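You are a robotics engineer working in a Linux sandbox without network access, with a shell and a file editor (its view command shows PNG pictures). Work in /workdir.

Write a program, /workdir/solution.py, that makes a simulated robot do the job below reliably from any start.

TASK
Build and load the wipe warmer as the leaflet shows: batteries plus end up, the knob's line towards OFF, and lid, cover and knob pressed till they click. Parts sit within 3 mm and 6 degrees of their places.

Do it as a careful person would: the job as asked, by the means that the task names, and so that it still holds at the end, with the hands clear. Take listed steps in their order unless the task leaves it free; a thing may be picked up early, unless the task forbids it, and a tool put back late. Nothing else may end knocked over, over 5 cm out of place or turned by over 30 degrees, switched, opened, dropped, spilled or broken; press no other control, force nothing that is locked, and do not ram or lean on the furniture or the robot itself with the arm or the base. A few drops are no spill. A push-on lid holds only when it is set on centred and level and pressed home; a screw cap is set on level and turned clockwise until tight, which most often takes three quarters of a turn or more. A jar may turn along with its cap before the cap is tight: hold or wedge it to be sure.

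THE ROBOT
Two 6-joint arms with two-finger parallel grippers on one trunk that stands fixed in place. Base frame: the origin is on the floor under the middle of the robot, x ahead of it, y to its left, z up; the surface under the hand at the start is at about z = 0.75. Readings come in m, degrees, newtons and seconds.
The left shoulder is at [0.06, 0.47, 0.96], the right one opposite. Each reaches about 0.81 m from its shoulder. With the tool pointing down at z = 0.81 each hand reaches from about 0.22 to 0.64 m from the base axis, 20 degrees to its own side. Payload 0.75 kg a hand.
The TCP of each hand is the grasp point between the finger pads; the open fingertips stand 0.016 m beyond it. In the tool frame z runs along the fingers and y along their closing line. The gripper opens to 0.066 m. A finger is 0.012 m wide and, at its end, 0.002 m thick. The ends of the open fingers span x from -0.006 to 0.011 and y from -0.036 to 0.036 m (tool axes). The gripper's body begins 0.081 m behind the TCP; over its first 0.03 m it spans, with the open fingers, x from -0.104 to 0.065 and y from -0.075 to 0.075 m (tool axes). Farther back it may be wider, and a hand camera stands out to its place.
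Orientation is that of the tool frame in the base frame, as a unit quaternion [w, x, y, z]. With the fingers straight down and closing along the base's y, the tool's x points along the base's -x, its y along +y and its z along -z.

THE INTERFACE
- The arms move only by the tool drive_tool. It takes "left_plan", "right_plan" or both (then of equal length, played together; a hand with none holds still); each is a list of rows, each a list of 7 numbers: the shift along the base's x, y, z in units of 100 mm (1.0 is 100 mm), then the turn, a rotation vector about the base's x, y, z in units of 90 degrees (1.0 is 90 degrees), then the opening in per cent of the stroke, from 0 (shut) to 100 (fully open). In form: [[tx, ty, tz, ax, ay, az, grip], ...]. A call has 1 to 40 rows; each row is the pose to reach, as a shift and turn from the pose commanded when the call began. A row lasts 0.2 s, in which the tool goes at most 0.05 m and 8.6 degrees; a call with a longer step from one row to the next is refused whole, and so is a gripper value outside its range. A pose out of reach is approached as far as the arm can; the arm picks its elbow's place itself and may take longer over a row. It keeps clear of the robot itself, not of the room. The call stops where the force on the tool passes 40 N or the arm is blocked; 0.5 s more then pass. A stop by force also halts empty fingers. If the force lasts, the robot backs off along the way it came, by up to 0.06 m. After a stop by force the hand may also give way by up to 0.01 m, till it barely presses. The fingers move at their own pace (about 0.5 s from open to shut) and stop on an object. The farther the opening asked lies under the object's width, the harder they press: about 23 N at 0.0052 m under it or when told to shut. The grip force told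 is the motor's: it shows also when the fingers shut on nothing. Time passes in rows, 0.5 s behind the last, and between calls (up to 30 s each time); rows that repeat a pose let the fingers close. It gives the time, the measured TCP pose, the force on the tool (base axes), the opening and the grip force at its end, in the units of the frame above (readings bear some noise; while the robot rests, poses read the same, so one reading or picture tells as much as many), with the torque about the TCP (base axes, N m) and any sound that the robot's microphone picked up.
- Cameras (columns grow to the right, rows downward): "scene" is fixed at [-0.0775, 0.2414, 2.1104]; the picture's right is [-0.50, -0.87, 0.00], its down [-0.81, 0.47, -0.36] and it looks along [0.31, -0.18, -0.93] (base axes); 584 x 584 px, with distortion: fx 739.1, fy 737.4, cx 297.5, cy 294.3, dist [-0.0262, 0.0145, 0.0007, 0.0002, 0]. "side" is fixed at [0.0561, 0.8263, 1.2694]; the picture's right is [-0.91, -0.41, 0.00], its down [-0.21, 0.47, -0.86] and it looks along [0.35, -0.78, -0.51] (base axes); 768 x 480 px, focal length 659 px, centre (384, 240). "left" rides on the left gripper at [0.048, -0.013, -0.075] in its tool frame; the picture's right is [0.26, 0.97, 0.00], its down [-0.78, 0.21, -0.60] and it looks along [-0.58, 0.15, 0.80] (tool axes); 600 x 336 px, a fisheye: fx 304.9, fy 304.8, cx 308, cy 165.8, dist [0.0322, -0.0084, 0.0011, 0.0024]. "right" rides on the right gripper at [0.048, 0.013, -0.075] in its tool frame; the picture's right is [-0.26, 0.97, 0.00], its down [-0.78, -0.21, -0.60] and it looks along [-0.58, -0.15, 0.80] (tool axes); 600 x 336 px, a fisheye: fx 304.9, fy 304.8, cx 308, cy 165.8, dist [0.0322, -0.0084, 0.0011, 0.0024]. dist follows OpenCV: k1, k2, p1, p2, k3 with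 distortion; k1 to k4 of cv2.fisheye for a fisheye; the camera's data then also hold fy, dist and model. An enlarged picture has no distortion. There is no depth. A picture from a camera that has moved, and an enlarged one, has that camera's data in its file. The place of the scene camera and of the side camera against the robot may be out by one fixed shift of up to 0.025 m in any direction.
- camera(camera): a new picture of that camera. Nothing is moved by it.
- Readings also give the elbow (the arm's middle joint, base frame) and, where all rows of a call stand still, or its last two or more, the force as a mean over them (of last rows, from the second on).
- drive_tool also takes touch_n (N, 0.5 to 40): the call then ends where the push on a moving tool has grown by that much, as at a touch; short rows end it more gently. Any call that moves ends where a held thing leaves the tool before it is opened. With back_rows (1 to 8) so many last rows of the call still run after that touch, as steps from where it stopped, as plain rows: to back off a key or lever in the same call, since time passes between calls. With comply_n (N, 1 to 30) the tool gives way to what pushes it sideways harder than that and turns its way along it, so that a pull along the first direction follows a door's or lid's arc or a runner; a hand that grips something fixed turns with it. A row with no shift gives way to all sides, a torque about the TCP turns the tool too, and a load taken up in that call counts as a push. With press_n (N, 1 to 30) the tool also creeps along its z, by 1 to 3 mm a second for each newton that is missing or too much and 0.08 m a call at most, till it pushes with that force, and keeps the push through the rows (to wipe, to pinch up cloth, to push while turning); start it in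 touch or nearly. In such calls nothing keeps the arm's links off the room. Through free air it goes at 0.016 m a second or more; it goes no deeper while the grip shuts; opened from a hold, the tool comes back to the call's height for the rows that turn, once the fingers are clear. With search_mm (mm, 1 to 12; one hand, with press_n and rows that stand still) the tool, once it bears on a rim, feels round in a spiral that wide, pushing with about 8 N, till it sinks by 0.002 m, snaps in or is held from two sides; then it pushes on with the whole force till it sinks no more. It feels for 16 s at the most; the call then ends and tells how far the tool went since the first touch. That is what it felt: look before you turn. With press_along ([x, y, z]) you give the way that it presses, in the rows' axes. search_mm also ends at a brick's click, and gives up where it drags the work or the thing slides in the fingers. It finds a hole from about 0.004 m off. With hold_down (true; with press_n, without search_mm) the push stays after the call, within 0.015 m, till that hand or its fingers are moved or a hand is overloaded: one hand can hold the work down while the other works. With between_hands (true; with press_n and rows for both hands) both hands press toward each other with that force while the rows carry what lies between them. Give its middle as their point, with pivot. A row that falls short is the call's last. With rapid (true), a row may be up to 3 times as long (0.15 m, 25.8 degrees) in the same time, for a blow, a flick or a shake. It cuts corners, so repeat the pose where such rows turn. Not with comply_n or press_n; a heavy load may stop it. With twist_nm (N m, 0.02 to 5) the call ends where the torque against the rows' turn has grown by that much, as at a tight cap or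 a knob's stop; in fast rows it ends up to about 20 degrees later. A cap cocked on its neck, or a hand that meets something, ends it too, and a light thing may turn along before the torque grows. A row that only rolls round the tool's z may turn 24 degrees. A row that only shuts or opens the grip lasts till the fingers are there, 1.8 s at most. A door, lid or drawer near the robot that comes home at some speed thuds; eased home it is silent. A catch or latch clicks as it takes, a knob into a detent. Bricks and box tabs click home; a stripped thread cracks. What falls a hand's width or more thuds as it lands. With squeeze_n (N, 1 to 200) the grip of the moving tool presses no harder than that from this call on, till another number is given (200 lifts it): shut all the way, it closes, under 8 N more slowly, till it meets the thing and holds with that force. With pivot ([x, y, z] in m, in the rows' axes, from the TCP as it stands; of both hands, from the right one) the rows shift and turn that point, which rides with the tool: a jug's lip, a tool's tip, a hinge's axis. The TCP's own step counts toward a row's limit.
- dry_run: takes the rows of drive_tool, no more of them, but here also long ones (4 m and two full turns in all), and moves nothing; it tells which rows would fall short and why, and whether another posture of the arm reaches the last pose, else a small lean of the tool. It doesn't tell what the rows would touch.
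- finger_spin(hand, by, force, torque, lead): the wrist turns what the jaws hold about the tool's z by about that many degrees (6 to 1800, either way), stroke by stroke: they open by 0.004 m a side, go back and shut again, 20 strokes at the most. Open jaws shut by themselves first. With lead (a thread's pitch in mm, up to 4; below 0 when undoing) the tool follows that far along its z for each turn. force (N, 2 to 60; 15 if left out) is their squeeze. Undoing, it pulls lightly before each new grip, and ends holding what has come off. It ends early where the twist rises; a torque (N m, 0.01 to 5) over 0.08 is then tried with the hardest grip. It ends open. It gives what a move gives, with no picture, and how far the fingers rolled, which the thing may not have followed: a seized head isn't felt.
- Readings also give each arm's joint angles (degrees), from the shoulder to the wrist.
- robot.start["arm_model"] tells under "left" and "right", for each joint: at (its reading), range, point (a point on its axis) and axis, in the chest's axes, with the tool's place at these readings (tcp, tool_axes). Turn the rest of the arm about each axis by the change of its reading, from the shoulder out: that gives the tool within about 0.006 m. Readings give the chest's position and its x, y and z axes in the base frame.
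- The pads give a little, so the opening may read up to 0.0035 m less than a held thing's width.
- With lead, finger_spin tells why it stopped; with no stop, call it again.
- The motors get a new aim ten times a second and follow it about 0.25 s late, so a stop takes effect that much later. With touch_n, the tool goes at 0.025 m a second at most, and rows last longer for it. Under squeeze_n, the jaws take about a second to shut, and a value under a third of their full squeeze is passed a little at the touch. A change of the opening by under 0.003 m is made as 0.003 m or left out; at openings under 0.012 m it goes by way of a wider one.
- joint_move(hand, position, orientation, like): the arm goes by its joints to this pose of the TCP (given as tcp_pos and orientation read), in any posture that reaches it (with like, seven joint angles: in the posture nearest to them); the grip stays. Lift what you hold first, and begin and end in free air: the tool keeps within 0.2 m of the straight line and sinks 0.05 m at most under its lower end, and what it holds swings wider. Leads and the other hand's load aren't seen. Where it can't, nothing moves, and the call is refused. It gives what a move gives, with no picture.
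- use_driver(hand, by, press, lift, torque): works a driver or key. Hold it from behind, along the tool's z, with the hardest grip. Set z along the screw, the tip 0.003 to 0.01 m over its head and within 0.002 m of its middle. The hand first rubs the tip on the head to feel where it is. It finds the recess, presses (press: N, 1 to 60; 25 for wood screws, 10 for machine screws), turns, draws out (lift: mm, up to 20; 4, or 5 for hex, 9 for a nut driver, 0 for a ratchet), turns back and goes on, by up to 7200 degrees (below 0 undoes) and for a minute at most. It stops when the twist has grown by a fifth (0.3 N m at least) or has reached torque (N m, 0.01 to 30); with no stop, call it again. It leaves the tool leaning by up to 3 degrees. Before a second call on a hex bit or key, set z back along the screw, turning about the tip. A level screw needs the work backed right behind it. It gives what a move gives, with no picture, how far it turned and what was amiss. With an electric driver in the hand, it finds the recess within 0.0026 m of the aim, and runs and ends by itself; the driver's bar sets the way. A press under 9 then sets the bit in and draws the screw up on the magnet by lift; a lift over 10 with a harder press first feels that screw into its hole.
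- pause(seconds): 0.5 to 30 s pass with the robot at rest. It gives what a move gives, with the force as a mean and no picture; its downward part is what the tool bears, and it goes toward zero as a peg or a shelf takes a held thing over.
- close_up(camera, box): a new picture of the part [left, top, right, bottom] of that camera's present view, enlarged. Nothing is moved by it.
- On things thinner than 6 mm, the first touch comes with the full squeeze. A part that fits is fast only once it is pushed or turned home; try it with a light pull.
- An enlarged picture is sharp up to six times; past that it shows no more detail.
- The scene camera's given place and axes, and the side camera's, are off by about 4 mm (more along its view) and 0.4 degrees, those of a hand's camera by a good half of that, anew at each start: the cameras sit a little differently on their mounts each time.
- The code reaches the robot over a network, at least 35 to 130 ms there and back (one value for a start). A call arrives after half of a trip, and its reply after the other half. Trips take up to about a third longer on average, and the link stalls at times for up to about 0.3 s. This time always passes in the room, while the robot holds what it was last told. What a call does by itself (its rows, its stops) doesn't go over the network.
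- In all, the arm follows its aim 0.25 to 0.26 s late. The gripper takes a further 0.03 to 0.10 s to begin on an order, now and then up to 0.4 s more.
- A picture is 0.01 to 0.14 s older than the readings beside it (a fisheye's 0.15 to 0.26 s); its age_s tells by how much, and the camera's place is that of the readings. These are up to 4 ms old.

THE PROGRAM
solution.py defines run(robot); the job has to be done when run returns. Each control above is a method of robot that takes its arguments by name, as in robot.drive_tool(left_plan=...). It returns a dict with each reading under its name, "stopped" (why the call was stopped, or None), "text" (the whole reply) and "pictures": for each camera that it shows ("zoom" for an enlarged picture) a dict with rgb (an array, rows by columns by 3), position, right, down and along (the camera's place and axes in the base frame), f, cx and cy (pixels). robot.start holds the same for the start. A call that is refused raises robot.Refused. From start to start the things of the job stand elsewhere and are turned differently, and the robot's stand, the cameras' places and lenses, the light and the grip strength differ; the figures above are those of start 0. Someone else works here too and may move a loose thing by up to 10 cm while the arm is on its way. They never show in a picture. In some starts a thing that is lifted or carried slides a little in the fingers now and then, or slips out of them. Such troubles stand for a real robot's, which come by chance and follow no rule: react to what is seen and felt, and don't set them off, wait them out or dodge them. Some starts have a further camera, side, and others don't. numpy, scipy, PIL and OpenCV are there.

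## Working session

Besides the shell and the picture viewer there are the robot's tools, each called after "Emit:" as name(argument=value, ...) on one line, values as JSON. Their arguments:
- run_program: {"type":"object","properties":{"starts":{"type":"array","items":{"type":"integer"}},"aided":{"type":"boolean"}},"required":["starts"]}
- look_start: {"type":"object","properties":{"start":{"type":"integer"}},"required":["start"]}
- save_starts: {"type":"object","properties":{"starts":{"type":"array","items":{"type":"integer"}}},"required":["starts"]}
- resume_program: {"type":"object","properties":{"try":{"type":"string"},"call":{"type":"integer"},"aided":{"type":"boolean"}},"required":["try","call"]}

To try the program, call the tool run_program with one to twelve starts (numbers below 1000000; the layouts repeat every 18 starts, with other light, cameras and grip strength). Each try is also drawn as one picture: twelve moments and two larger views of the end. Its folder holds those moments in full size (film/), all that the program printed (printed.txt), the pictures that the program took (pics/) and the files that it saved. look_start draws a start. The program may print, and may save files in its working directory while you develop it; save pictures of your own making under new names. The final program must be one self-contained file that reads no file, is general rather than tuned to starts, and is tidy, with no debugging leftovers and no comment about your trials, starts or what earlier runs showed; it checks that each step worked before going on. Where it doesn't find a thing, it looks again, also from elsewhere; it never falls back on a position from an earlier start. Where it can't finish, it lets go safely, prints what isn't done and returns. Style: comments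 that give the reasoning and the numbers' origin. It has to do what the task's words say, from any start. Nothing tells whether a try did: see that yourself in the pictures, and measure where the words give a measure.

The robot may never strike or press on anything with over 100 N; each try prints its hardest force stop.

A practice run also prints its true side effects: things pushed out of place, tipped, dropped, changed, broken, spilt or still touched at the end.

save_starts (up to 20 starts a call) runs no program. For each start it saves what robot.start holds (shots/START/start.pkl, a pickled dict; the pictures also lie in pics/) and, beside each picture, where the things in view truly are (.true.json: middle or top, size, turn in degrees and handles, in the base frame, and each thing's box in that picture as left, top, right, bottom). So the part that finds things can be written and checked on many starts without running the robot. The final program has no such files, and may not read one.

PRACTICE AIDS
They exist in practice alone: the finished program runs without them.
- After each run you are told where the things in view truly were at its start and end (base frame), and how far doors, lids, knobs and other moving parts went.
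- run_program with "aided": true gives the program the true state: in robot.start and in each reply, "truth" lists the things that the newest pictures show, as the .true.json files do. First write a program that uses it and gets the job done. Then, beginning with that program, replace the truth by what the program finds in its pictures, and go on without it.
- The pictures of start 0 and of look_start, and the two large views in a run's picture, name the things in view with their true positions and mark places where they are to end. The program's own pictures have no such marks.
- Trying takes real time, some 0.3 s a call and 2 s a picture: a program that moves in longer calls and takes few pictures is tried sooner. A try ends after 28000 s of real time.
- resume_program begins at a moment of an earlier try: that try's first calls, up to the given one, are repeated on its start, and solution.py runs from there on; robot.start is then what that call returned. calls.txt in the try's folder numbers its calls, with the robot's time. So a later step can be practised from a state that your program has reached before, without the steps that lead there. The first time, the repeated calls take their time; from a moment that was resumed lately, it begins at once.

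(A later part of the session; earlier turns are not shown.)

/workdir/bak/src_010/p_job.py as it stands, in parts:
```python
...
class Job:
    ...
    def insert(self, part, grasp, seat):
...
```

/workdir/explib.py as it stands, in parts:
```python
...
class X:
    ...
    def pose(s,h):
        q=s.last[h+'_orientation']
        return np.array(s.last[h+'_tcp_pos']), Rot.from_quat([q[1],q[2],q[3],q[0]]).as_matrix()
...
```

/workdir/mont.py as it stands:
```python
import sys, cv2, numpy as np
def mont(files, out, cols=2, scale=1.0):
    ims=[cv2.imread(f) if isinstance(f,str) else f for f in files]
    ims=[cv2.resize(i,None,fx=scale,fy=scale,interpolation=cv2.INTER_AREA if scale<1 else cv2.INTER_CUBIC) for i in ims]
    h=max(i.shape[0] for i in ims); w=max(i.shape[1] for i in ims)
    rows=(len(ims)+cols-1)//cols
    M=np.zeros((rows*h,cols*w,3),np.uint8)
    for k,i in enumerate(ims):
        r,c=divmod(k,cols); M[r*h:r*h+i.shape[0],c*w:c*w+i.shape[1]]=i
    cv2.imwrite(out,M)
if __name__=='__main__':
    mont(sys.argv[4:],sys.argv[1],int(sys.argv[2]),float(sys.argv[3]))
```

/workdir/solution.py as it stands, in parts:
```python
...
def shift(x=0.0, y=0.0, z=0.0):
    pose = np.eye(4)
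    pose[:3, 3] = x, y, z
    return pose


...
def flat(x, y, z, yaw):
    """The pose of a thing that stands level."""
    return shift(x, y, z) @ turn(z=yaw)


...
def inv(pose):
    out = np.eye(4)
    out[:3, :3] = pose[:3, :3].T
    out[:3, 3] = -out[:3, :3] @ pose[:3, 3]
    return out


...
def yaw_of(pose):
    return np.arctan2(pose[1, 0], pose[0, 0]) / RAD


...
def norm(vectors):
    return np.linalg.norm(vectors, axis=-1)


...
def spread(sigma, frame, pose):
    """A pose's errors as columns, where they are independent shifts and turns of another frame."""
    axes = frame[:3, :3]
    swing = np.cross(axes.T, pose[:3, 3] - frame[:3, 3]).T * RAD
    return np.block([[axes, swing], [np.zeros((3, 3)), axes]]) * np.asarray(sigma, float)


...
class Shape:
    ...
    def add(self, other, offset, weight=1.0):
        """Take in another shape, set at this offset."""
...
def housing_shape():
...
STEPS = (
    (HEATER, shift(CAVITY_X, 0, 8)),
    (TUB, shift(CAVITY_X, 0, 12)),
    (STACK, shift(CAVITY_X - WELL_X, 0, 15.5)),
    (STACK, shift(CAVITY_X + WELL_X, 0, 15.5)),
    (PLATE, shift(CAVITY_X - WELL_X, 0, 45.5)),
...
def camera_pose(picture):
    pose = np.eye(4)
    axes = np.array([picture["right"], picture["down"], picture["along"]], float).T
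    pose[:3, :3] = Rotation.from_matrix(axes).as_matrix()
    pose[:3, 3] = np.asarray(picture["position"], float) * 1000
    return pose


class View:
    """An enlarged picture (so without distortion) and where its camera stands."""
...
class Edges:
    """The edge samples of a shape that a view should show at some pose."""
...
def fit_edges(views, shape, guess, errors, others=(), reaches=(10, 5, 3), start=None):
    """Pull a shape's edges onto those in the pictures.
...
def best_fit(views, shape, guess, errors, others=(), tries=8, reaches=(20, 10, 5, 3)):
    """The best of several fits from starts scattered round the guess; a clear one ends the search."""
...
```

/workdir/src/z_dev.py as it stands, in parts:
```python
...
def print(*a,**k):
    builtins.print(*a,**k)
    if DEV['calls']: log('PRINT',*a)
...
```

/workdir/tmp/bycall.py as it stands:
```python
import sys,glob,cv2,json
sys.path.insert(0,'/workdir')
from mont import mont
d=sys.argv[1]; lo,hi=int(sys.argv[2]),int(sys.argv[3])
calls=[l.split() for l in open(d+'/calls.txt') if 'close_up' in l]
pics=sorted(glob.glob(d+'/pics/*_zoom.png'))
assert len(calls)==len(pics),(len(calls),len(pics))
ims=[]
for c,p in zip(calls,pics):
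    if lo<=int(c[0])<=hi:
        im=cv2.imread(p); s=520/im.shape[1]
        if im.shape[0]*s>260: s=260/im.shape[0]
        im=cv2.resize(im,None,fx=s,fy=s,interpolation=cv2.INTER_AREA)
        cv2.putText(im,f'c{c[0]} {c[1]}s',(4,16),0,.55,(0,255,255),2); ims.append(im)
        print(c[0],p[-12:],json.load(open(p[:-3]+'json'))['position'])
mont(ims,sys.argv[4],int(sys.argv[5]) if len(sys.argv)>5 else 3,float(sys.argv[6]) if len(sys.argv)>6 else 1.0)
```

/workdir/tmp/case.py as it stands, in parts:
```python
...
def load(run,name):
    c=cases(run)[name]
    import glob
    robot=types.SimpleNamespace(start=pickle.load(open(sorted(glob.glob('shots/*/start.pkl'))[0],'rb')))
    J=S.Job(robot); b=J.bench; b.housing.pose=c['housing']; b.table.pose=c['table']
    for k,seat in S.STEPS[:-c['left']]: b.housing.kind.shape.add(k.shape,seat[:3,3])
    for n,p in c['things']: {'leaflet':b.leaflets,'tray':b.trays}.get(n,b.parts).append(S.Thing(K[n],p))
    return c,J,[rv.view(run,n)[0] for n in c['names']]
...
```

View /workdir/tmp/s236.png

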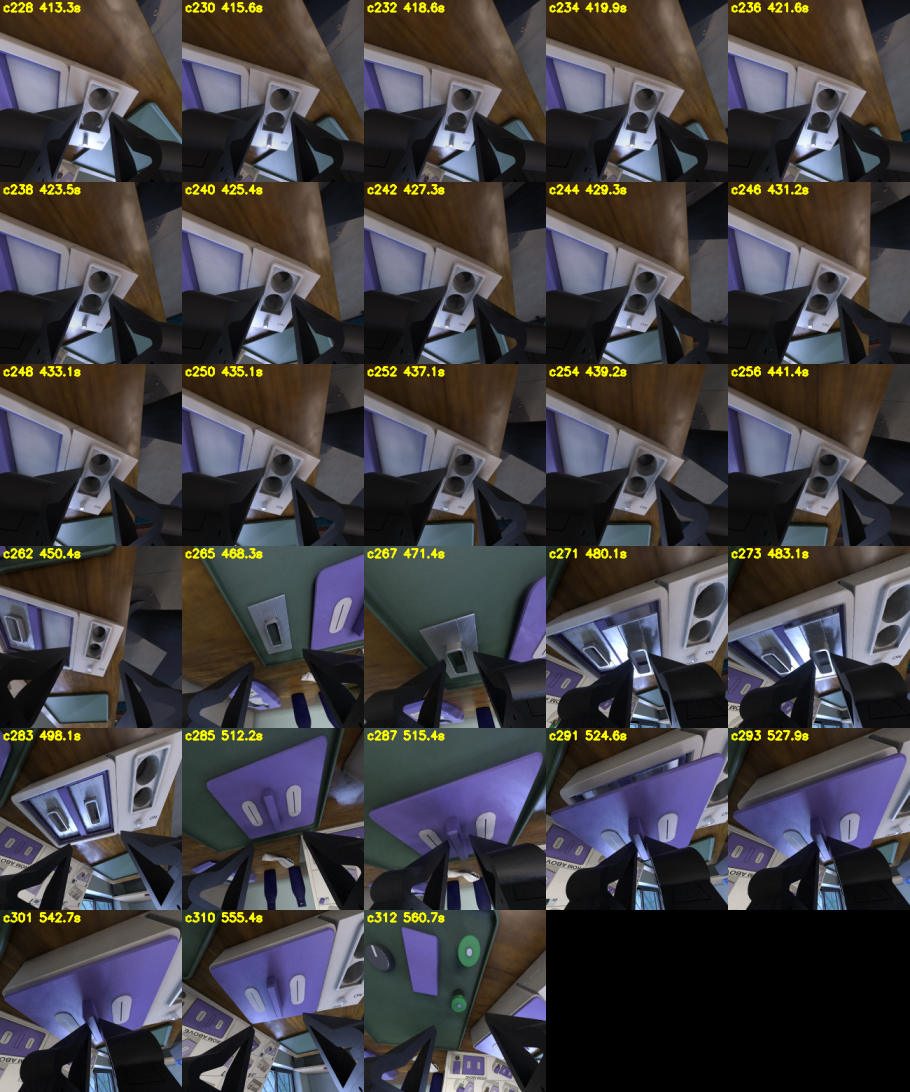

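```bash
cd /workdir && cat > tmp/fine.py <<'E'
import sys,json,cv2; sys.path.insert(0,'/workdir')
import numpy as np
from solution import *
np.set_printoptions(precision=2,suppress=True)
def fine(png,H,nin,which,out):
    p=json.load(open(png[:-3]+'json')); p['rgb']=cv2.imread(png)[...,::-1]
    v=View(p,camera_pose(p)); v.free[cv2.dilate((v.smooth.max(-1)<28).astype(np.uint8),np.ones((3,3)))>0]=255
    sh=housing_shape()
    for k,s in STEPS[:nin]: sh.add(k.shape,s[:3,3],0.001)
    g=flat(H[0],H[1],750,H[2])
    f=best_fit([v],sh,g,spread((10,10,6,3,3,4),g@shift(z=64),g),(),150,(30,16,8,5,3))
    f=fit_edges([v],sh,f.pose,spread((10,10,6,3,3,4),g@shift(z=64),g),(),(4,3,3))
    print(png,'housing score %.2f'%f.score); items=[(housing_shape(),f.pose,())]
    for i in which:
        k,s=STEPS[i]; pose=f.pose@s
        others=[(housing_shape(),f.pose)]+[(kk.shape,f.pose@ss) for j,(kk,ss) in enumerate(STEPS[:nin]) if j!=i]
        res=[]
        for sx,sy in product((-1.5,0,1.5),repeat=2):
            q=fit_edges([v],k.shape,pose,spread((4,4,.15,.2,.2,2),pose,pose),others,(4,3,3),pose@shift(sx,sy,0)); res.append(q)
        q=max(res,key=lambda q:q.merit); d=(inv(pose)@q.pose)[:3,3]
        print('  ',k.name,s[0,3],'score %.2f'%q.score,d,'-> %.2f mm'%norm(d),'yaw %.1f'%yaw_of(inv(pose)@q.pose)); items.append((k.shape,q.pose,others))
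    im=v.rgb[...,::-1].copy()
    for (s,pp,o),c in zip(items,[(0,0,255),(0,255,0),(255,128,0),(0,255,255),(255,0,255)]):
        for q in Edges(v,s,pp,o).pixel: cv2.circle(im,tuple((q*16).astype(int)),10,c,-1,cv2.LINE_AA,4)
    cv2.imwrite(out,im)
if __name__=='__main__':
    d='runs/052_start236/pics/'
    fine(d+'297_zoom.png',(441,26,173),5,[1,3,4],'tmp/f1.png'); fine(d+'320_zoom.png',(441,26,173),6,[1,4,5],'tmp/f2.png')
    cv2.imwrite('tmp/f12.png',np.hstack([cv2.imread('tmp/f1.png'),cv2.imread('tmp/f2.png')]))
E
python3 tmp/fine.py; python3 tmp/bycall.py runs/052_start225 190 260 tmp/s225.png 6 0.6 | tr '\n' ';'
```

```text
runs/052_start236/pics/297_zoom.png housing score 0.75
   twin tub -38.0 score 0.58 [-0.97  0.72 -0.03] -> 1.21 mm yaw -0.0
   wipe stack -2.8999999999999986 score 0.42 [ 1.77 -0.2  -0.  ] -> 1.78 mm yaw 1.6
   press plate -73.1 score 0.90 [-0.25  1.55 -0.  ] -> 1.57 mm yaw 0.0
runs/052_start236/pics/320_zoom.png housing score 0.92
   twin tub -38.0 score 0.86 [-1.05  0.32 -0.09] -> 1.10 mm yaw -0.4
   press plate -73.1 score 0.86 [0.07 1.23 0.  ] -> 1.23 mm yaw 0.1
   press plate -2.8999999999999986 score 0.99 [-1.5  -0.32 -0.01] -> 1.53 mm yaw 0.1
192 226_zoom.png [0.3649, 0.1707, 0.8902];194 228_zoom.png [0.3762, 0.1681, 0.8902];196 230_zoom.png [0.3918, 0.161, 0.89];198 232_zoom.png [0.4073, 0.1515, 0.8893];200 234_zoom.png [0.418, 0.1418, 0.8901];202 236_zoom.png [0.4122, 0.1228, 0.8895];204 238_zoom.png [0.4209, 0.1179, 0.8903];206 241_zoom.png [0.4319, 0.1082, 0.8893];208 243_zoom.png [0.4403, 0.1015, 0.89];210 245_zoom.png [0.446, 0.092, 0.8894];212 247_zoom.png [0.4514, 0.0851, 0.89];214 249_zoom.png [0.4305, 0.0598, 0.8889];220 255_zoom.png [0.4305, 0.0637, 0.9547];223 259_zoom.png [0.5163, -0.2936, 0.9115];225 261_zoom.png [0.5184,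 -0.2945, 0.8518];229 265_zoom.png [0.3756, -0.0624, 0.9294];231 267_zoom.png [0.3756, -0.0663, 0.9112];240 277_zoom.png [0.3766, -0.0661, 0.9622];242 279_zoom.png [0.4886, -0.1626, 0.9151];245 283_zoom.png [0.49, -0.1621, 0.8588];249 287_zoom.png [0.3405, -0.0725, 0.9448];251 289_zoom.png [0.3391, -0.0748, 0.9285];258 296_zoom.png [0.3411, -0.0749, 0.9146];
```

View /workdir/tmp/f12.png

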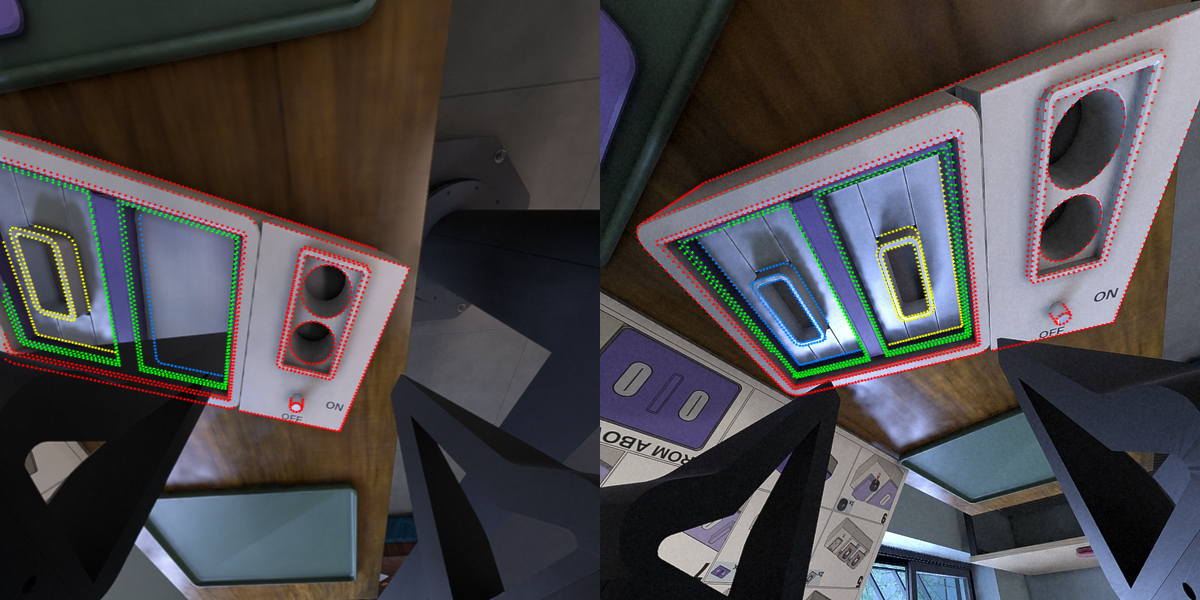

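View /workdir/tmp/s225.png

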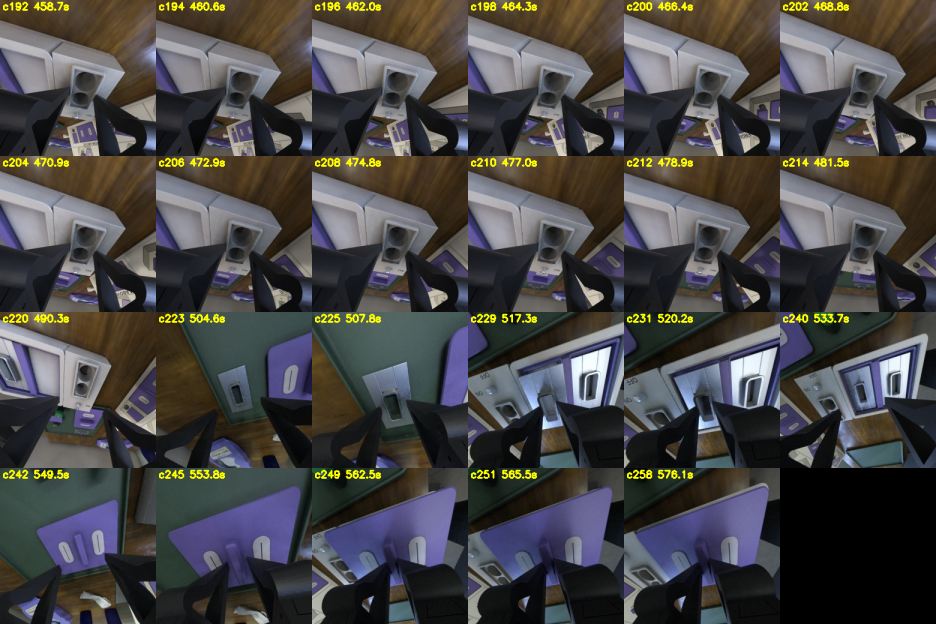

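```bash
cd /workdir && python3 -c "
import sys; sys.path.insert(0,'tmp')
from fine import *
fine('runs/052_start225/pics/277_zoom.png',(385,-19,7),6,[1,4,5],'tmp/f1.png')"; md5sum solution.py
```

```text
runs/052_start225/pics/277_zoom.png housing score 0.73
   twin tub -38.0 score 0.70 [ 0.57  0.69 -0.09] -> 0.90 mm yaw 0.1
   press plate -73.1 score 0.94 [1.   1.86 0.03] -> 2.11 mm yaw -0.1
   press plate -2.8999999999999986 score 0.97 [ 1.76  2.16 -0.03] -> 2.79 mm yaw 0.1
3d6d0d501cefd9725415c0b4d95a3e94  solution.py
```

Emit:
run_program(starts=[232,233,234,235,238,239,7301,18455,90210,271828,500009,777781])

```text
start 232: the program ran to its end; ended at 620 s after 323 calls; force stops 0; side effects: none; picture: runs/053_start232/film.png
truly, at the start (base frame, m): warmer housing middle [0.402, 0.018, 0.788], turned -32.0 degrees; heater plate middle [0.351, 0.351, 0.767], turned -90.0 degrees; twin tub middle [0.491, 0.35, 0.776], turned -90.0 degrees; wipe stack middle [0.351, 0.219, 0.769], turned -90.0 degrees; press plate middle [0.333, -0.363, 0.761], turned -88.0 degrees; wipe stack middle [0.491, 0.218, 0.769], turned -90.0 degrees; press plate middle [0.473, -0.358, 0.761], turned -88.0 degrees; battery middle [0.291, -0.176, 0.779], turned -88.0 degrees; battery middle [0.356, -0.174, 0.779], turned -88.0 degrees; warmer lid middle [0.47, -0.222, 0.77], turned -88.0 degrees; battery cover middle [0.323, -0.237, 0.764], turned -88.0 degrees; heat knob middle [0.325, -0.3, 0.763], turned -88.0 degrees; parts tray middle [0.421, 0.3, 0.757], turned -90.0 degrees; parts tray middle [0.399, -0.272, 0.757], turned -88.0 degrees; wipe warmer leaflet middle [0.67, 0.0, 0.883], turned -90.0 degrees
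truly, at the end (base frame, m): warmer housing middle [0.402, 0.018, 0.788], turned -32.0 degrees; heater plate middle [0.37, 0.039, 0.771], turned 148.0 degrees; twin tub middle [0.37, 0.038, 0.784], turned 147.0 degrees; wipe stack middle [0.399, 0.02, 0.781], turned 147.0 degrees; press plate middle [0.341, 0.058, 0.803], turned -33.0 degrees; wipe stack middle [0.342, 0.057, 0.781], turned 148.0 degrees; press plate middle [0.4, 0.02, 0.803], turned -32.0 degrees; battery middle [0.484, 0.008, 0.803], turned -80.0 degrees; battery middle [0.468, -0.018, 0.803], turned -65.0 degrees; warmer lid middle [0.37, 0.038, 0.824], turned -32.0 degrees; battery cover middle [0.476, -0.005, 0.824], turned -33.0 degrees; heat knob middle [0.446, -0.052, 0.823], turned -32.0 degrees
truly, parts that move: yellow bottle lid turns from 0 (shut) to 150 (open) degrees: -0 at the start, -0 to -0 on the way, -0 at the end
The wipe warmer is built and loaded.

start 233: the program ran to its end; ended at 647 s after 344 calls; force stops 0; side effects: none; picture: runs/053_start233/film.png
truly, at the start (base frame, m): warmer housing middle [0.41, 0.1, 0.788], turned -78.0 degrees; heater plate middle [0.314, 0.409, 0.767], turned -80.0 degrees; twin tub middle [0.452, 0.433, 0.776], turned -80.0 degrees; wipe stack middle [0.337, 0.279, 0.769], turned -80.0 degrees; press plate middle [0.426, -0.354, 0.761], turned -79.0 degrees; wipe stack middle [0.475, 0.303, 0.769], turned -80.0 degrees; press plate middle [0.563, -0.328, 0.761], turned -79.0 degrees; battery middle [0.356, -0.176, 0.779], turned -79.0 degrees; battery middle [0.42, -0.163, 0.779], turned -79.0 degrees; warmer lid middle [0.54, -0.194, 0.77], turned -79.0 degrees; battery cover middle [0.397, -0.231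, 0.764], turned -79.0 degrees; heat knob middle [0.409, -0.293, 0.763], turned -79.0 degrees; parts tray middle [0.478, -0.254, 0.757], turned -79.0 degrees; parts tray middle [0.392, 0.371, 0.757], turned -80.0 degrees; wipe warmer leaflet middle [0.689, 0.118, 0.883], turned -80.0 degrees
truly, at the end (base frame, m): warmer housing middle [0.343, -0.006, 0.788], turned -84.0 degrees; heater plate middle [0.339, 0.032, 0.771], turned -83.0 degrees; twin tub middle [0.339, 0.031, 0.784], turned -84.0 degrees; wipe stack middle [0.342, -0.002, 0.781], turned -84.0 degrees; press plate middle [0.335, 0.065, 0.803], turned -84.0 degrees; wipe stack middle [0.335, 0.066, 0.781], turned -84.0 degrees; press plate middle [0.343, -0.004, 0.803], turned -84.0 degrees; battery middle [0.387, -0.076, 0.803], turned -74.0 degrees; battery middle [0.356, -0.08, 0.803], turned -70.0 degrees; warmer lid middle [0.339, 0.032, 0.824], turned -84.0 degrees; battery cover middle [0.371, -0.078, 0.824], turned -84.0 degrees; heat knob middle [0.316, -0.084, 0.823], turned -84.0 degrees
truly, parts that move: yellow bottle lid turns from 0 (shut) to 150 (open) degrees: -0 at the start, -0 to -0 on the way, -0 at the end
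The wipe warmer is built and loaded.

start 234: the program ran to its end; ended at 817 s after 386 calls; force stops 0; side effects: none; picture: runs/053_start234/film.png
truly, at the start (base frame, m): warmer housing middle [0.378, 0.006, 0.788], turned 6.0 degrees; heater plate middle [0.353, 0.368, 0.767], turned -93.0 degrees; twin tub middle [0.473, 0.359, 0.776], turned 89.0 degrees; wipe stack middle [0.345, 0.236, 0.769], turned -93.0 degrees; press plate middle [0.288, -0.33, 0.761], turned -98.0 degrees; wipe stack middle [0.485, 0.228, 0.769], turned -93.0 degrees; press plate middle [0.426, -0.35, 0.761], turned -98.0 degrees; battery middle [0.281, -0.139, 0.779], turned -98.0 degrees; battery middle [0.345, -0.148, 0.779], turned -98.0 degrees; warmer lid middle [0.448, -0.216, 0.77], turned -98.0 degrees; battery cover middle [0.301, -0.204, 0.764], turned -98.0 degrees; heat knob middle [0.292, -0.267, 0.763], turned -98.0 degrees; parts tray middle [0.37, -0.253, 0.757], turned -98.0 degrees; wipe warmer leaflet middle [0.658, -0.01, 0.883], turned -94.0 degrees; wet wipe middle [0.659, -0.288, 0.759], its own corners [[0.671, -0.269, 0.756], [0.707, -0.249, 0.753], [0.607, -0.331, 0.772], [0.615, -0.344, 0.75]], 27% lying open; parts tray middle [0.42, 0.314, 0.757], turned -93.0 degrees
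truly, at the end (base frame, m): warmer housing middle [0.329, -0.036, 0.788], turned -5.0 degrees; heater plate middle [0.292, -0.033, 0.771], turned 175.0 degrees; twin tub middle [0.292, -0.034, 0.784], turned -5.0 degrees; wipe stack middle [0.326, -0.036, 0.781], turned 174.0 degrees; press plate middle [0.327, -0.036, 0.803], turned -5.0 degrees; wipe stack middle [0.257, -0.031, 0.781], turned 175.0 degrees; press plate middle [0.257, -0.029, 0.803], turned -5.0 degrees; battery middle [0.407, -0.009, 0.803], turned -88.0 degrees; battery middle [0.405, -0.039, 0.803], turned -87.0 degrees; warmer lid middle [0.292, -0.033, 0.824], turned -5.0 degrees; battery cover middle [0.406, -0.023, 0.824], turned -6.0 degrees; heat knob middle [0.401, -0.079, 0.823], turned -5.0 degrees
truly, parts that move: navy bottle lid turns from 0 (shut) to 150 (open) degrees: -0 at the start, -0 to -0 on the way, -0 at the end; navy bottle lid turns from 0 (shut) to 150 (open) degrees: -0 at the start, -0 to -0 on the way, -0 at the end; yellow bottle lid turns from 0 (shut) to 150 (open) degrees: -0 at the start, -0 to -0 on the way, -0 at the end; navy bottle lid turns from 0 (shut) to 150 (open) degrees: -0 at the start, -0 to -0 on the way, -0 at the end; cream bottle lid turns from 0 (shut) to 150 (open) degrees: -0 at the start, -0 to -0 on the way, -0 at the end
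Press plate, attempt 1: stopped in row 8 (right hand): the held thing left the tool; the commanded pose is now the measured one
Lid, attempt 1: the lid is not where it was expected
The wipe warmer is built and loaded.

start 235: the program ran to its end; ended at 786 s after 412 calls; force stops 0; side effects: none; picture: runs/053_start235/film.png
truly, at the start (base frame, m): warmer housing middle [0.411, 0.016, 0.788], turned 108.0 degrees; heater plate middle [0.305, 0.369, 0.767], turned -90.0 degrees; twin tub middle [0.445, 0.368, 0.776], turned -90.0 degrees; wipe stack middle [0.305, 0.237, 0.769], turned -90.0 degrees; press plate middle [0.315, -0.377, 0.761], turned -92.0 degrees; wipe stack middle [0.445, 0.236, 0.769], turned -90.0 degrees; press plate middle [0.454, -0.382, 0.761], turned -92.0 degrees; battery middle [0.287, -0.188, 0.779], turned -92.0 degrees; battery middle [0.352, -0.19, 0.779], turned -92.0 degrees; warmer lid middle [0.462, -0.246, 0.77], turned -92.0 degrees; battery cover middle [0.314, -0.251, 0.764], turned -92.0 degrees; heat knob middle [0.312, -0.314, 0.763], turned -92.0 degrees; parts tray middle [0.375, 0.319, 0.757], turned -90.0 degrees; wipe warmer leaflet middle [0.646, 0.025, 0.883], turned -88.0 degrees; parts tray middle [0.388, -0.292, 0.757], turned -92.0 degrees
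truly, at the end (base frame, m): warmer housing middle [0.335, 0.011, 0.788], turned 171.0 degrees; heater plate middle [0.374, 0.004, 0.771], turned 171.0 degrees; twin tub middle [0.373, 0.005, 0.784], turned 171.0 degrees; wipe stack middle [0.339, 0.01, 0.781], turned 171.0 degrees; press plate middle [0.339, 0.011, 0.803], turned -8.0 degrees; wipe stack middle [0.408, 0.0, 0.781], turned 171.0 degrees; press plate middle [0.408, 0.001, 0.803], turned -9.0 degrees; battery middle [0.26, 0.017, 0.803], turned -60.0 degrees; battery middle [0.256, -0.013, 0.803], turned -45.0 degrees; warmer lid middle [0.373, 0.005, 0.824], turned -8.0 degrees; battery cover middle [0.258, 0.002, 0.824], turned -9.0 degrees; heat knob middle [0.267, 0.058, 0.823], turned 171.0 degrees
truly, parts that move: yellow bottle lid turns from 0 (shut) to 150 (open) degrees: -0 at the start, -0 to -0 on the way, -0 at the end; navy bottle lid turns from 0 (shut) to 150 (open) degrees: -0 at the start, -0 to -0 on the way, -0 at the end
Press plate, attempt 1: the press plate is not where it was expected
The wipe warmer is built and loaded.

start 238: the program ran to its end; ended at 824 s after 400 calls; force stops 0; side effects: none; picture: runs/053_start238/film.png
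truly, at the start (base frame, m): warmer housing middle [0.44, -0.064, 0.788], turned 8.0 degrees; heater plate middle [0.486, 0.306, 0.767], turned -106.0 degrees; twin tub middle [0.621, 0.267, 0.776], turned -106.0 degrees; wipe stack middle [0.45, 0.179, 0.769], turned -106.0 degrees; press plate middle [0.302, -0.447, 0.761], turned -107.0 degrees; wipe stack middle [0.585, 0.14, 0.769], turned -106.0 degrees; press plate middle [0.435, -0.488, 0.761], turned -107.0 degrees; battery middle [0.324, -0.257, 0.779], turned -107.0 degrees; battery middle [0.386, -0.276, 0.779], turned -107.0 degrees; warmer lid middle [0.477, -0.359, 0.77], turned -107.0 degrees; battery cover middle [0.334, -0.325, 0.764], turned -107.0 degrees; heat knob middle [0.315, -0.385, 0.763], turned -107.0 degrees; parts tray middle [0.394, -0.384, 0.757], turned -107.0 degrees; parts tray middle [0.54, 0.239, 0.757], turned -106.0 degrees; wipe warmer leaflet middle [0.722, -0.143, 0.883], turned -104.0 degrees
truly, at the end (base frame, m): warmer housing middle [0.408, -0.078, 0.788], turned -6.0 degrees; heater plate middle [0.371, -0.074, 0.771], turned 174.0 degrees; twin tub middle [0.371, -0.074, 0.784], turned 174.0 degrees; wipe stack middle [0.337, -0.07, 0.781], turned 174.0 degrees; press plate middle [0.404, -0.079, 0.803], turned -6.0 degrees; wipe stack middle [0.407, -0.078, 0.781], turned 174.0 degrees; press plate middle [0.336, -0.069, 0.803], turned -6.0 degrees; battery middle [0.486, -0.051, 0.803], turned -86.0 degrees; battery middle [0.484, -0.081, 0.803], turned -90.0 degrees; warmer lid middle [0.371, -0.074, 0.824], turned -6.0 degrees; battery cover middle [0.485, -0.066, 0.824], turned -6.0 degrees; heat knob middle [0.479, -0.122, 0.823], turned -6.0 degrees
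truly, parts that move: yellow bottle lid turns from 0 (shut) to 150 (open) degrees: -0 at the start, -0 to -0 on the way, -0 at the end; navy bottle lid turns from 0 (shut) to 150 (open) degrees: -0 at the start, -0 to -0 on the way, -0 at the end; navy bottle lid turns from 0 (shut) to 150 (open) degrees: -0 at the start, -0 to -0 on the way, -0 at the end; navy bottle lid turns from 0 (shut) to 150 (open) degrees: -0 at the start, -0 to -0 on the way, -0 at the end
Heater plate, attempt 1: stopped in row 8 (left hand): the held thing left the tool; the commanded pose is now the measured one
Lid, attempt 1: stopped in row 8 (right hand): the held thing left the tool; the commanded pose is now the measured one
The wipe warmer is built and loaded.

start 239: the program ran to its end; ended at 662 s after 370 calls; force stops 0; side effects: none; picture: runs/053_start239/film.png
truly, at the start (base frame, m): warmer housing middle [0.482, -0.053, 0.788], turned -69.0 degrees; heater plate middle [0.455, 0.295, 0.767], turned -100.0 degrees; twin tub middle [0.592, 0.271, 0.776], turned -100.0 degrees; wipe stack middle [0.432, 0.165, 0.769], turned -100.0 degrees; press plate middle [0.328, -0.411, 0.761], turned -100.0 degrees; wipe stack middle [0.57, 0.141, 0.769], turned -100.0 degrees; press plate middle [0.466, -0.434, 0.761], turned -100.0 degrees; battery middle [0.325, -0.22, 0.779], turned -100.0 degrees; battery middle [0.389, -0.231, 0.779], turned -100.0 degrees; warmer lid middle [0.491, -0.301, 0.77], turned -100.0 degrees; battery cover middle [0.344, -0.286, 0.764], turned -100.0 degrees; heat knob middle [0.334, -0.348, 0.763], turned -100.0 degrees; parts tray middle [0.412, -0.336, 0.757], turned -100.0 degrees; parts tray middle [0.515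, 0.234, 0.757], turned -100.0 degrees; wipe warmer leaflet middle [0.71, -0.104, 0.883], turned -100.0 degrees; wet wipe middle [0.685, -0.39, 0.759], its own corners [[0.7, -0.373, 0.756], [0.738, -0.357, 0.753], [0.629, -0.427, 0.772], [0.636, -0.441, 0.75]], 27% lying open
truly, at the end (base frame, m): warmer housing middle [0.377, -0.046, 0.788], turned -99.0 degrees; heater plate middle [0.384, -0.01, 0.771], turned -99.0 degrees; twin tub middle [0.383, -0.009, 0.784], turned -99.0 degrees; wipe stack middle [0.39, 0.025, 0.781], turned -100.0 degrees; press plate middle [0.377, -0.043, 0.803], turned -99.0 degrees; wipe stack middle [0.378, -0.044, 0.781], turned -99.0 degrees; press plate middle [0.388, 0.026, 0.803], turned -100.0 degrees; battery middle [0.369, -0.121, 0.803], turned -95.0 degrees; battery middle [0.399, -0.126, 0.803], turned -103.0 degrees; warmer lid middle [0.383, -0.009, 0.824], turned -99.0 degrees; battery cover middle [0.384, -0.124, 0.824], turned -99.0 degrees; heat knob middle [0.329, -0.114, 0.823], turned -100.0 degrees
truly, parts that move: yellow bottle lid turns from 0 (shut) to 150 (open) degrees: -0 at the start, -0 to -0 on the way, -0 at the end; cream bottle lid turns from 0 (shut) to 150 (open) degrees: -0 at the start, -0 to -0 on the way, -0 at the end
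The wipe warmer is built and loaded.

start 7301: the program ran to its end; ended at 648 s after 356 calls; force stops 0; side effects: none; picture: runs/053_start7301/film.png
truly, at the start (base frame, m): warmer housing middle [0.466, -0.035, 0.788], turned -121.0 degrees; heater plate middle [0.423, 0.34, 0.767], turned -99.0 degrees; twin tub middle [0.561, 0.318, 0.776], turned -99.0 degrees; wipe stack middle [0.402, 0.21, 0.769], turned -99.0 degrees; press plate middle [0.284, -0.416, 0.761], turned -102.0 degrees; wipe stack middle [0.54, 0.188, 0.769], turned -99.0 degrees; press plate middle [0.421, -0.446, 0.761], turned -102.0 degrees; battery middle [0.29, -0.225, 0.779], turned -102.0 degrees; battery middle [0.353, -0.239, 0.779], turned -102.0 degrees; warmer lid middle [0.452, -0.313, 0.77], turned -102.0 degrees; battery cover middle [0.306, -0.292, 0.764], turned -102.0 degrees; heat knob middle [0.293, -0.354, 0.763], turned -102.0 degrees; parts tray middle [0.371, -0.345, 0.757], turned -102.0 degrees; wet wipe middle [0.661, -0.343, 0.759], its own corners [[0.675, -0.326, 0.756], [0.713, -0.309, 0.753], [0.605, -0.381, 0.772], [0.612, -0.395, 0.75]], 27% lying open; navy bottle lid middle [0.763, -0.44, 0.922], turned to -0.0 degrees (shut 0.0, open 150.0); navy bottle lid middle [0.801, -0.315, 0.922], turned to -0.0 degrees (shut 0.0, open 150.0)
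truly, at the end (base frame, m): warmer housing middle [0.355, -0.033, 0.788], turned -89.0 degrees; heater plate middle [0.355, 0.006, 0.771], turned -89.0 degrees; twin tub middle [0.354, 0.005, 0.784], turned -90.0 degrees; wipe stack middle [0.354, -0.03, 0.781], turned -89.0 degrees; press plate middle [0.355, -0.029, 0.803], turned -90.0 degrees; wipe stack middle [0.355, 0.039, 0.781], turned -90.0 degrees; press plate middle [0.355, 0.041, 0.803], turned -90.0 degrees; battery middle [0.39, -0.107, 0.803], turned -117.0 degrees; battery middle [0.361, -0.107, 0.803], turned -78.0 degrees; warmer lid middle [0.354, 0.005, 0.824], turned -89.0 degrees; battery cover middle [0.375, -0.107, 0.824], turned -90.0 degrees; heat knob middle [0.319, -0.108, 0.823], turned -90.0 degrees
truly, parts that move: navy bottle lid turns from 0 (shut) to 150 (open) degrees: -0 at the start, -0 to -0 on the way, -0 at the end; navy bottle lid turns from 0 (shut) to 150 (open) degrees: -0 at the start, -0 to -0 on the way, -0 at the end; yellow bottle lid turns from 0 (shut) to 150 (open) degrees: -0 at the start, -0 to -0 on the way, -0 at the end; cream bottle lid turns from 0 (shut) to 150 (open) degrees: -0 at the start, -0 to -0 on the way, -0 at the end
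The wipe warmer is built and loaded.

start 18455: the program ran to its end; ended at 737 s after 389 calls; force stops 0; side effects: none; picture: runs/053_start18455/film.png
truly, at the start (base frame, m): warmer housing middle [0.482, -0.053, 0.788], turned -69.0 degrees; heater plate middle [0.455, 0.295, 0.767], turned -100.0 degrees; twin tub middle [0.592, 0.271, 0.776], turned -100.0 degrees; wipe stack middle [0.432, 0.165, 0.769], turned -100.0 degrees; press plate middle [0.328, -0.411, 0.761], turned -100.0 degrees; wipe stack middle [0.57, 0.141, 0.769], turned -100.0 degrees; press plate middle [0.466, -0.434, 0.761], turned -100.0 degrees; battery middle [0.325, -0.22, 0.779], turned -100.0 degrees; battery middle [0.389, -0.231, 0.779], turned -100.0 degrees; warmer lid middle [0.491, -0.301, 0.77], turned -100.0 degrees; battery cover middle [0.344, -0.286, 0.764], turned -100.0 degrees; heat knob middle [0.334, -0.348, 0.763], turned -100.0 degrees; parts tray middle [0.412, -0.336, 0.757], turned -100.0 degrees; parts tray middle [0.515, 0.234, 0.757], turned -100.0 degrees; wet wipe middle [0.685, -0.39, 0.759], its own corners [[0.7, -0.373, 0.756], [0.738, -0.357, 0.753], [0.629, -0.427, 0.772], [0.636, -0.441, 0.75]], 27% lying open; navy bottle lid middle [0.787, -0.488, 0.922], turned to -0.0 degrees (shut 0.0, open 150.0)
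truly, at the end (base frame, m): warmer housing middle [0.379, -0.045, 0.788], turned -99.0 degrees; heater plate middle [0.385, -0.008, 0.771], turned -99.0 degrees; twin tub middle [0.384, -0.007, 0.784], turned -99.0 degrees; wipe stack middle [0.389, 0.029, 0.781], turned -99.0 degrees; press plate middle [0.39, 0.029, 0.803], turned -99.0 degrees; wipe stack middle [0.38, -0.042, 0.781], turned -99.0 degrees; press plate middle [0.38, -0.041, 0.803], turned -99.0 degrees; battery middle [0.372, -0.119, 0.803], turned -83.0 degrees; battery middle [0.402, -0.124, 0.803], turned -110.0 degrees; warmer lid middle [0.384, -0.007, 0.824], turned -98.0 degrees; battery cover middle [0.387, -0.122, 0.824], turned -99.0 degrees; heat knob middle [0.332, -0.113, 0.823], turned -99.0 degrees
truly, parts that move: navy bottle lid turns from 0 (shut) to 150 (open) degrees: -0 at the start, -0 to -0 on the way, -0 at the end; navy bottle lid turns from 0 (shut) to 150 (open) degrees: -0 at the start, -0 to -0 on the way, -0 at the end; navy bottle lid turns from 0 (shut) to 150 (open) degrees: -0 at the start, -0 to -0 on the way, -0 at the end; yellow bottle lid turns from 0 (shut) to 150 (open) degrees: -0 at the start, -0 to -0 on the way, -0 at the end; cream bottle lid turns from 0 (shut) to 150 (open) degrees: -0 at the start, -0 to -0 on the way, -0 at the end
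Press plate, attempt 1: the press plate is not where it was expected
The wipe warmer is built and loaded.

start 90210: the program ran to its end; ended at 1630 s after 528 calls; force stops 0; side effects: none; picture: runs/053_start90210/film.png
truly, at the start (base frame, m): warmer housing middle [0.449, 0.006, 0.788], turned -25.0 degrees; heater plate middle [0.431, 0.318, 0.767], turned -98.0 degrees; twin tub middle [0.57, 0.299, 0.776], turned -98.0 degrees; wipe stack middle [0.413, 0.187, 0.769], turned -98.0 degrees; press plate middle [0.303, -0.454, 0.761], turned -101.0 degrees; wipe stack middle [0.552, 0.168, 0.769], turned -98.0 degrees; press plate middle [0.441, -0.481, 0.761], turned -101.0 degrees; battery middle [0.304, -0.263, 0.779], turned -101.0 degrees; battery middle [0.368, -0.275, 0.779], turned -101.0 degrees; warmer lid middle [0.468, -0.347, 0.77], turned -101.0 degrees; battery cover middle [0.322, -0.33, 0.764], turned -101.0 degrees; heat knob middle [0.31, -0.392, 0.763], turned -101.0 degrees; parts tray middle [0.388, -0.381, 0.757], turned -101.0 degrees; parts tray middle [0.494, 0.259, 0.757], turned -98.0 degrees; wet wipe middle [0.684, -0.359, 0.759], its own corners [[0.698, -0.342, 0.756], [0.736, -0.324, 0.753], [0.63, -0.398, 0.772], [0.636, -0.412, 0.75]], 27% lying open; wipe warmer leaflet middle [0.7, -0.073, 0.883], turned -98.0 degrees
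truly, at the end (base frame, m): warmer housing middle [0.395, -0.05, 0.788], turned -16.0 degrees; heater plate middle [0.359, -0.039, 0.771], turned 164.0 degrees; twin tub middle [0.358, -0.039, 0.784], turned 164.0 degrees; wipe stack middle [0.326, -0.029, 0.781], turned 164.0 degrees; press plate middle [0.392, -0.048, 0.803], turned -16.0 degrees; wipe stack middle [0.393, -0.049, 0.781], turned 164.0 degrees; press plate middle [0.324, -0.03, 0.803], turned -16.0 degrees; battery middle [0.119, -0.139, 0.059], turned 158.0 degrees; battery middle [0.468, -0.065, 0.803], turned -89.0 degrees; warmer lid middle [0.358, -0.039, 0.824], turned -16.0 degrees; battery cover middle [0.322, -0.33, 0.764], turned -101.0 degrees; heat knob middle [0.31, -0.392, 0.763], turned -101.0 degrees
truly, parts that move: navy bottle lid turns from 0 (shut) to 150 (open) degrees: -0 at the start, -0 to -0 on the way, -0 at the end; navy bottle lid turns from 0 (shut) to 150 (open) degrees: -0 at the start, -0 to -0 on the way, -0 at the end; yellow bottle lid turns from 0 (shut) to 150 (open) degrees: -0 at the start, -0 to -0 on the way, -0 at the end; navy bottle lid turns from 0 (shut) to 150 (open) degrees: -0 at the start, -0 to -0 on the way, -0 at the end
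Heater plate, attempt 1: the heater plate is not where it was expected
Battery, attempt 1: stopped in row 8 (right hand): the held thing left the tool; the commanded pose is now the measured one
Battery, attempt 1: stopped in row 6 (right hand): the held thing left the tool; the commanded pose is now the measured one
Battery, attempt 2: neither arm can stand the battery up
Battery, attempt 3: no battery was found
Battery, attempt 4: neither arm can stand the battery up
Battery, attempt 5: neither arm can stand the battery up
Battery, attempt 6: no battery was found
Battery, attempt 7: no battery was found
Not done, these are not in: battery, battery cover, knob

start 271828: the program ran to its end; ended at 700 s after 359 calls; force stops 0; side effects: none; picture: runs/053_start271828/film.png
truly, at the start (base frame, m): warmer housing middle [0.459, 0.107, 0.788], turned -172.0 degrees; heater plate middle [0.362, 0.433, 0.767], turned -82.0 degrees; twin tub middle [0.501, 0.452, 0.776], turned -82.0 degrees; wipe stack middle [0.38, 0.302, 0.769], turned -82.0 degrees; press plate middle [0.458, -0.298, 0.761], turned -82.0 degrees; wipe stack middle [0.518, 0.321, 0.769], turned -82.0 degrees; press plate middle [0.596, -0.278, 0.761], turned -82.0 degrees; battery middle [0.396, -0.117, 0.779], turned -82.0 degrees; battery middle [0.46, -0.108, 0.779], turned -82.0 degrees; warmer lid middle [0.579, -0.143, 0.77], turned -82.0 degrees; battery cover middle [0.435, -0.175, 0.764], turned -82.0 degrees; heat knob middle [0.444, -0.237, 0.763], turned -82.0 degrees; parts tray middle [0.514, -0.201, 0.757], turned -82.0 degrees; parts tray middle [0.438, 0.393, 0.757], turned -82.0 degrees; wipe warmer leaflet middle [0.726, 0.129, 0.883], turned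 -82.0 degrees
truly, at the end (base frame, m): warmer housing middle [0.434, -0.008, 0.788], turned -174.0 degrees; heater plate middle [0.473, -0.005, 0.771], turned -174.0 degrees; twin tub middle [0.472, -0.005, 0.784], turned -174.0 degrees; wipe stack middle [0.436, -0.007, 0.781], turned -174.0 degrees; press plate middle [0.507, -0.001, 0.803], turned 6.0 degrees; wipe stack middle [0.508, -0.001, 0.781], turned -174.0 degrees; press plate middle [0.437, -0.008, 0.803], turned 6.0 degrees; battery middle [0.36, -0.021, 0.803], turned -66.0 degrees; battery middle [0.363, -0.05, 0.803], turned -77.0 degrees; warmer lid middle [0.472, -0.005, 0.824], turned 6.0 degrees; battery cover middle [0.361, -0.036, 0.824], turned 6.0 degrees; heat knob middle [0.356, 0.02, 0.823], turned -175.0 degrees
truly, parts that move: yellow bottle lid turns from 0 (shut) to 150 (open) degrees: -0 at the start, -0 to -0 on the way, -0 at the end; cream bottle lid turns from 0 (shut) to 150 (open) degrees: -0 at the start, -0 to -0 on the way, -0 at the end
The wipe warmer is built and loaded.

start 500009: the program ran to its end; ended at 601 s after 344 calls; force stops 0; side effects: none; picture: runs/053_start500009/film.png
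truly, at the start (base frame, m): warmer housing middle [0.482, -0.053, 0.788], turned -69.0 degrees; heater plate middle [0.455, 0.295, 0.767], turned -100.0 degrees; twin tub middle [0.592, 0.271, 0.776], turned -100.0 degrees; wipe stack middle [0.432, 0.165, 0.769], turned -100.0 degrees; press plate middle [0.328, -0.411, 0.761], turned -100.0 degrees; wipe stack middle [0.57, 0.141, 0.769], turned -100.0 degrees; press plate middle [0.466, -0.434, 0.761], turned -100.0 degrees; battery middle [0.325, -0.22, 0.779], turned -100.0 degrees; battery middle [0.389, -0.231, 0.779], turned -100.0 degrees; warmer lid middle [0.491, -0.301, 0.77], turned -100.0 degrees; battery cover middle [0.344, -0.286, 0.764], turned -100.0 degrees; heat knob middle [0.334, -0.348, 0.763], turned -100.0 degrees; parts tray middle [0.412, -0.336, 0.757], turned -100.0 degrees; parts tray middle [0.515, 0.234, 0.757], turned -100.0 degrees; wet wipe middle [0.685, -0.39, 0.759], its own corners [[0.7, -0.373, 0.756], [0.738, -0.357, 0.753], [0.629, -0.427, 0.772], [0.636, -0.441, 0.75]], 27% lying open; wipe warmer leaflet middle [0.71, -0.104, 0.883], turned -100.0 degrees
truly, at the end (base frame, m): warmer housing middle [0.369, -0.043, 0.788], turned -99.0 degrees; heater plate middle [0.375, -0.005, 0.771], turned -98.0 degrees; twin tub middle [0.374, -0.005, 0.784], turned -99.0 degrees; wipe stack middle [0.379, 0.03, 0.781], turned -99.0 degrees; press plate middle [0.38, 0.029, 0.803], turned -99.0 degrees; wipe stack middle [0.369, -0.039, 0.781], turned -98.0 degrees; press plate middle [0.369, -0.04, 0.803], turned -99.0 degrees; battery middle [0.392, -0.122, 0.803], turned -133.0 degrees; battery middle [0.363, -0.117, 0.803], turned -88.0 degrees; warmer lid middle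 [0.374, -0.005, 0.824], turned -98.0 degrees; battery cover middle [0.377, -0.12, 0.824], turned -99.0 degrees; heat knob middle [0.322, -0.111, 0.823], turned -99.0 degrees
truly, parts that move: yellow bottle lid turns from 0 (shut) to 150 (open) degrees: -0 at the start, -0 to -0 on the way, -0 at the end; cream bottle lid turns from 0 (shut) to 150 (open) degrees: -0 at the start, -0 to -0 on the way, -0 at the end
The wipe warmer is built and loaded.

start 777781: the program ran to its end; ended at 747 s after 378 calls; force stops 0; side effects: none; picture: runs/053_start777781/film.png
truly, at the start (base frame, m): warmer housing middle [0.411, 0.016, 0.788], turned 108.0 degrees; heater plate middle [0.305, 0.369, 0.767], turned -90.0 degrees; twin tub middle [0.445, 0.368, 0.776], turned -90.0 degrees; wipe stack middle [0.305, 0.237, 0.769], turned -90.0 degrees; press plate middle [0.315, -0.377, 0.761], turned -92.0 degrees; wipe stack middle [0.445, 0.236, 0.769], turned -90.0 degrees; press plate middle [0.454, -0.382, 0.761], turned -92.0 degrees; battery middle [0.287, -0.188, 0.779], turned -92.0 degrees; battery middle [0.352, -0.19, 0.779], turned -92.0 degrees; warmer lid middle [0.462, -0.246, 0.77], turned -92.0 degrees; battery cover middle [0.314, -0.251, 0.764], turned -92.0 degrees; heat knob middle [0.312, -0.314, 0.763], turned -92.0 degrees; parts tray middle [0.375, 0.319, 0.757], turned -90.0 degrees; parts tray middle [0.388, -0.292, 0.757], turned -92.0 degrees; wipe warmer leaflet middle [0.646, 0.025, 0.883], turned -88.0 degrees
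truly, at the end (base frame, m): warmer housing middle [0.336, 0.008, 0.788], turned 168.0 degrees; heater plate middle [0.374, 0.0, 0.771], turned 168.0 degrees; twin tub middle [0.373, 0.001, 0.784], turned 168.0 degrees; wipe stack middle [0.339, 0.007, 0.781], turned 168.0 degrees; press plate middle [0.34, 0.009, 0.803], turned -12.0 degrees; wipe stack middle [0.409, -0.008, 0.781], turned 168.0 degrees; press plate middle [0.407, -0.006, 0.803], turned -12.0 degrees; battery middle [0.261, 0.018, 0.803], turned -67.0 degrees; battery middle [0.256, -0.011, 0.803], turned -67.0 degrees; warmer lid middle [0.373, 0.0, 0.824], turned -11.0 degrees; battery cover middle [0.259, 0.004, 0.824], turned -11.0 degrees; heat knob middle [0.27, 0.058, 0.823], turned 168.0 degrees
truly, parts that move: yellow bottle lid turns from 0 (shut) to 150 (open) degrees: -0 at the start, -0 to -0 on the way, -0 at the end; navy bottle lid turns from 0 (shut) to 150 (open) degrees: -0 at the start, -0 to -0 on the way, -0 at the end
Press plate, attempt 1: the press plate is not where it was expected
The wipe warmer is built and loaded.
```

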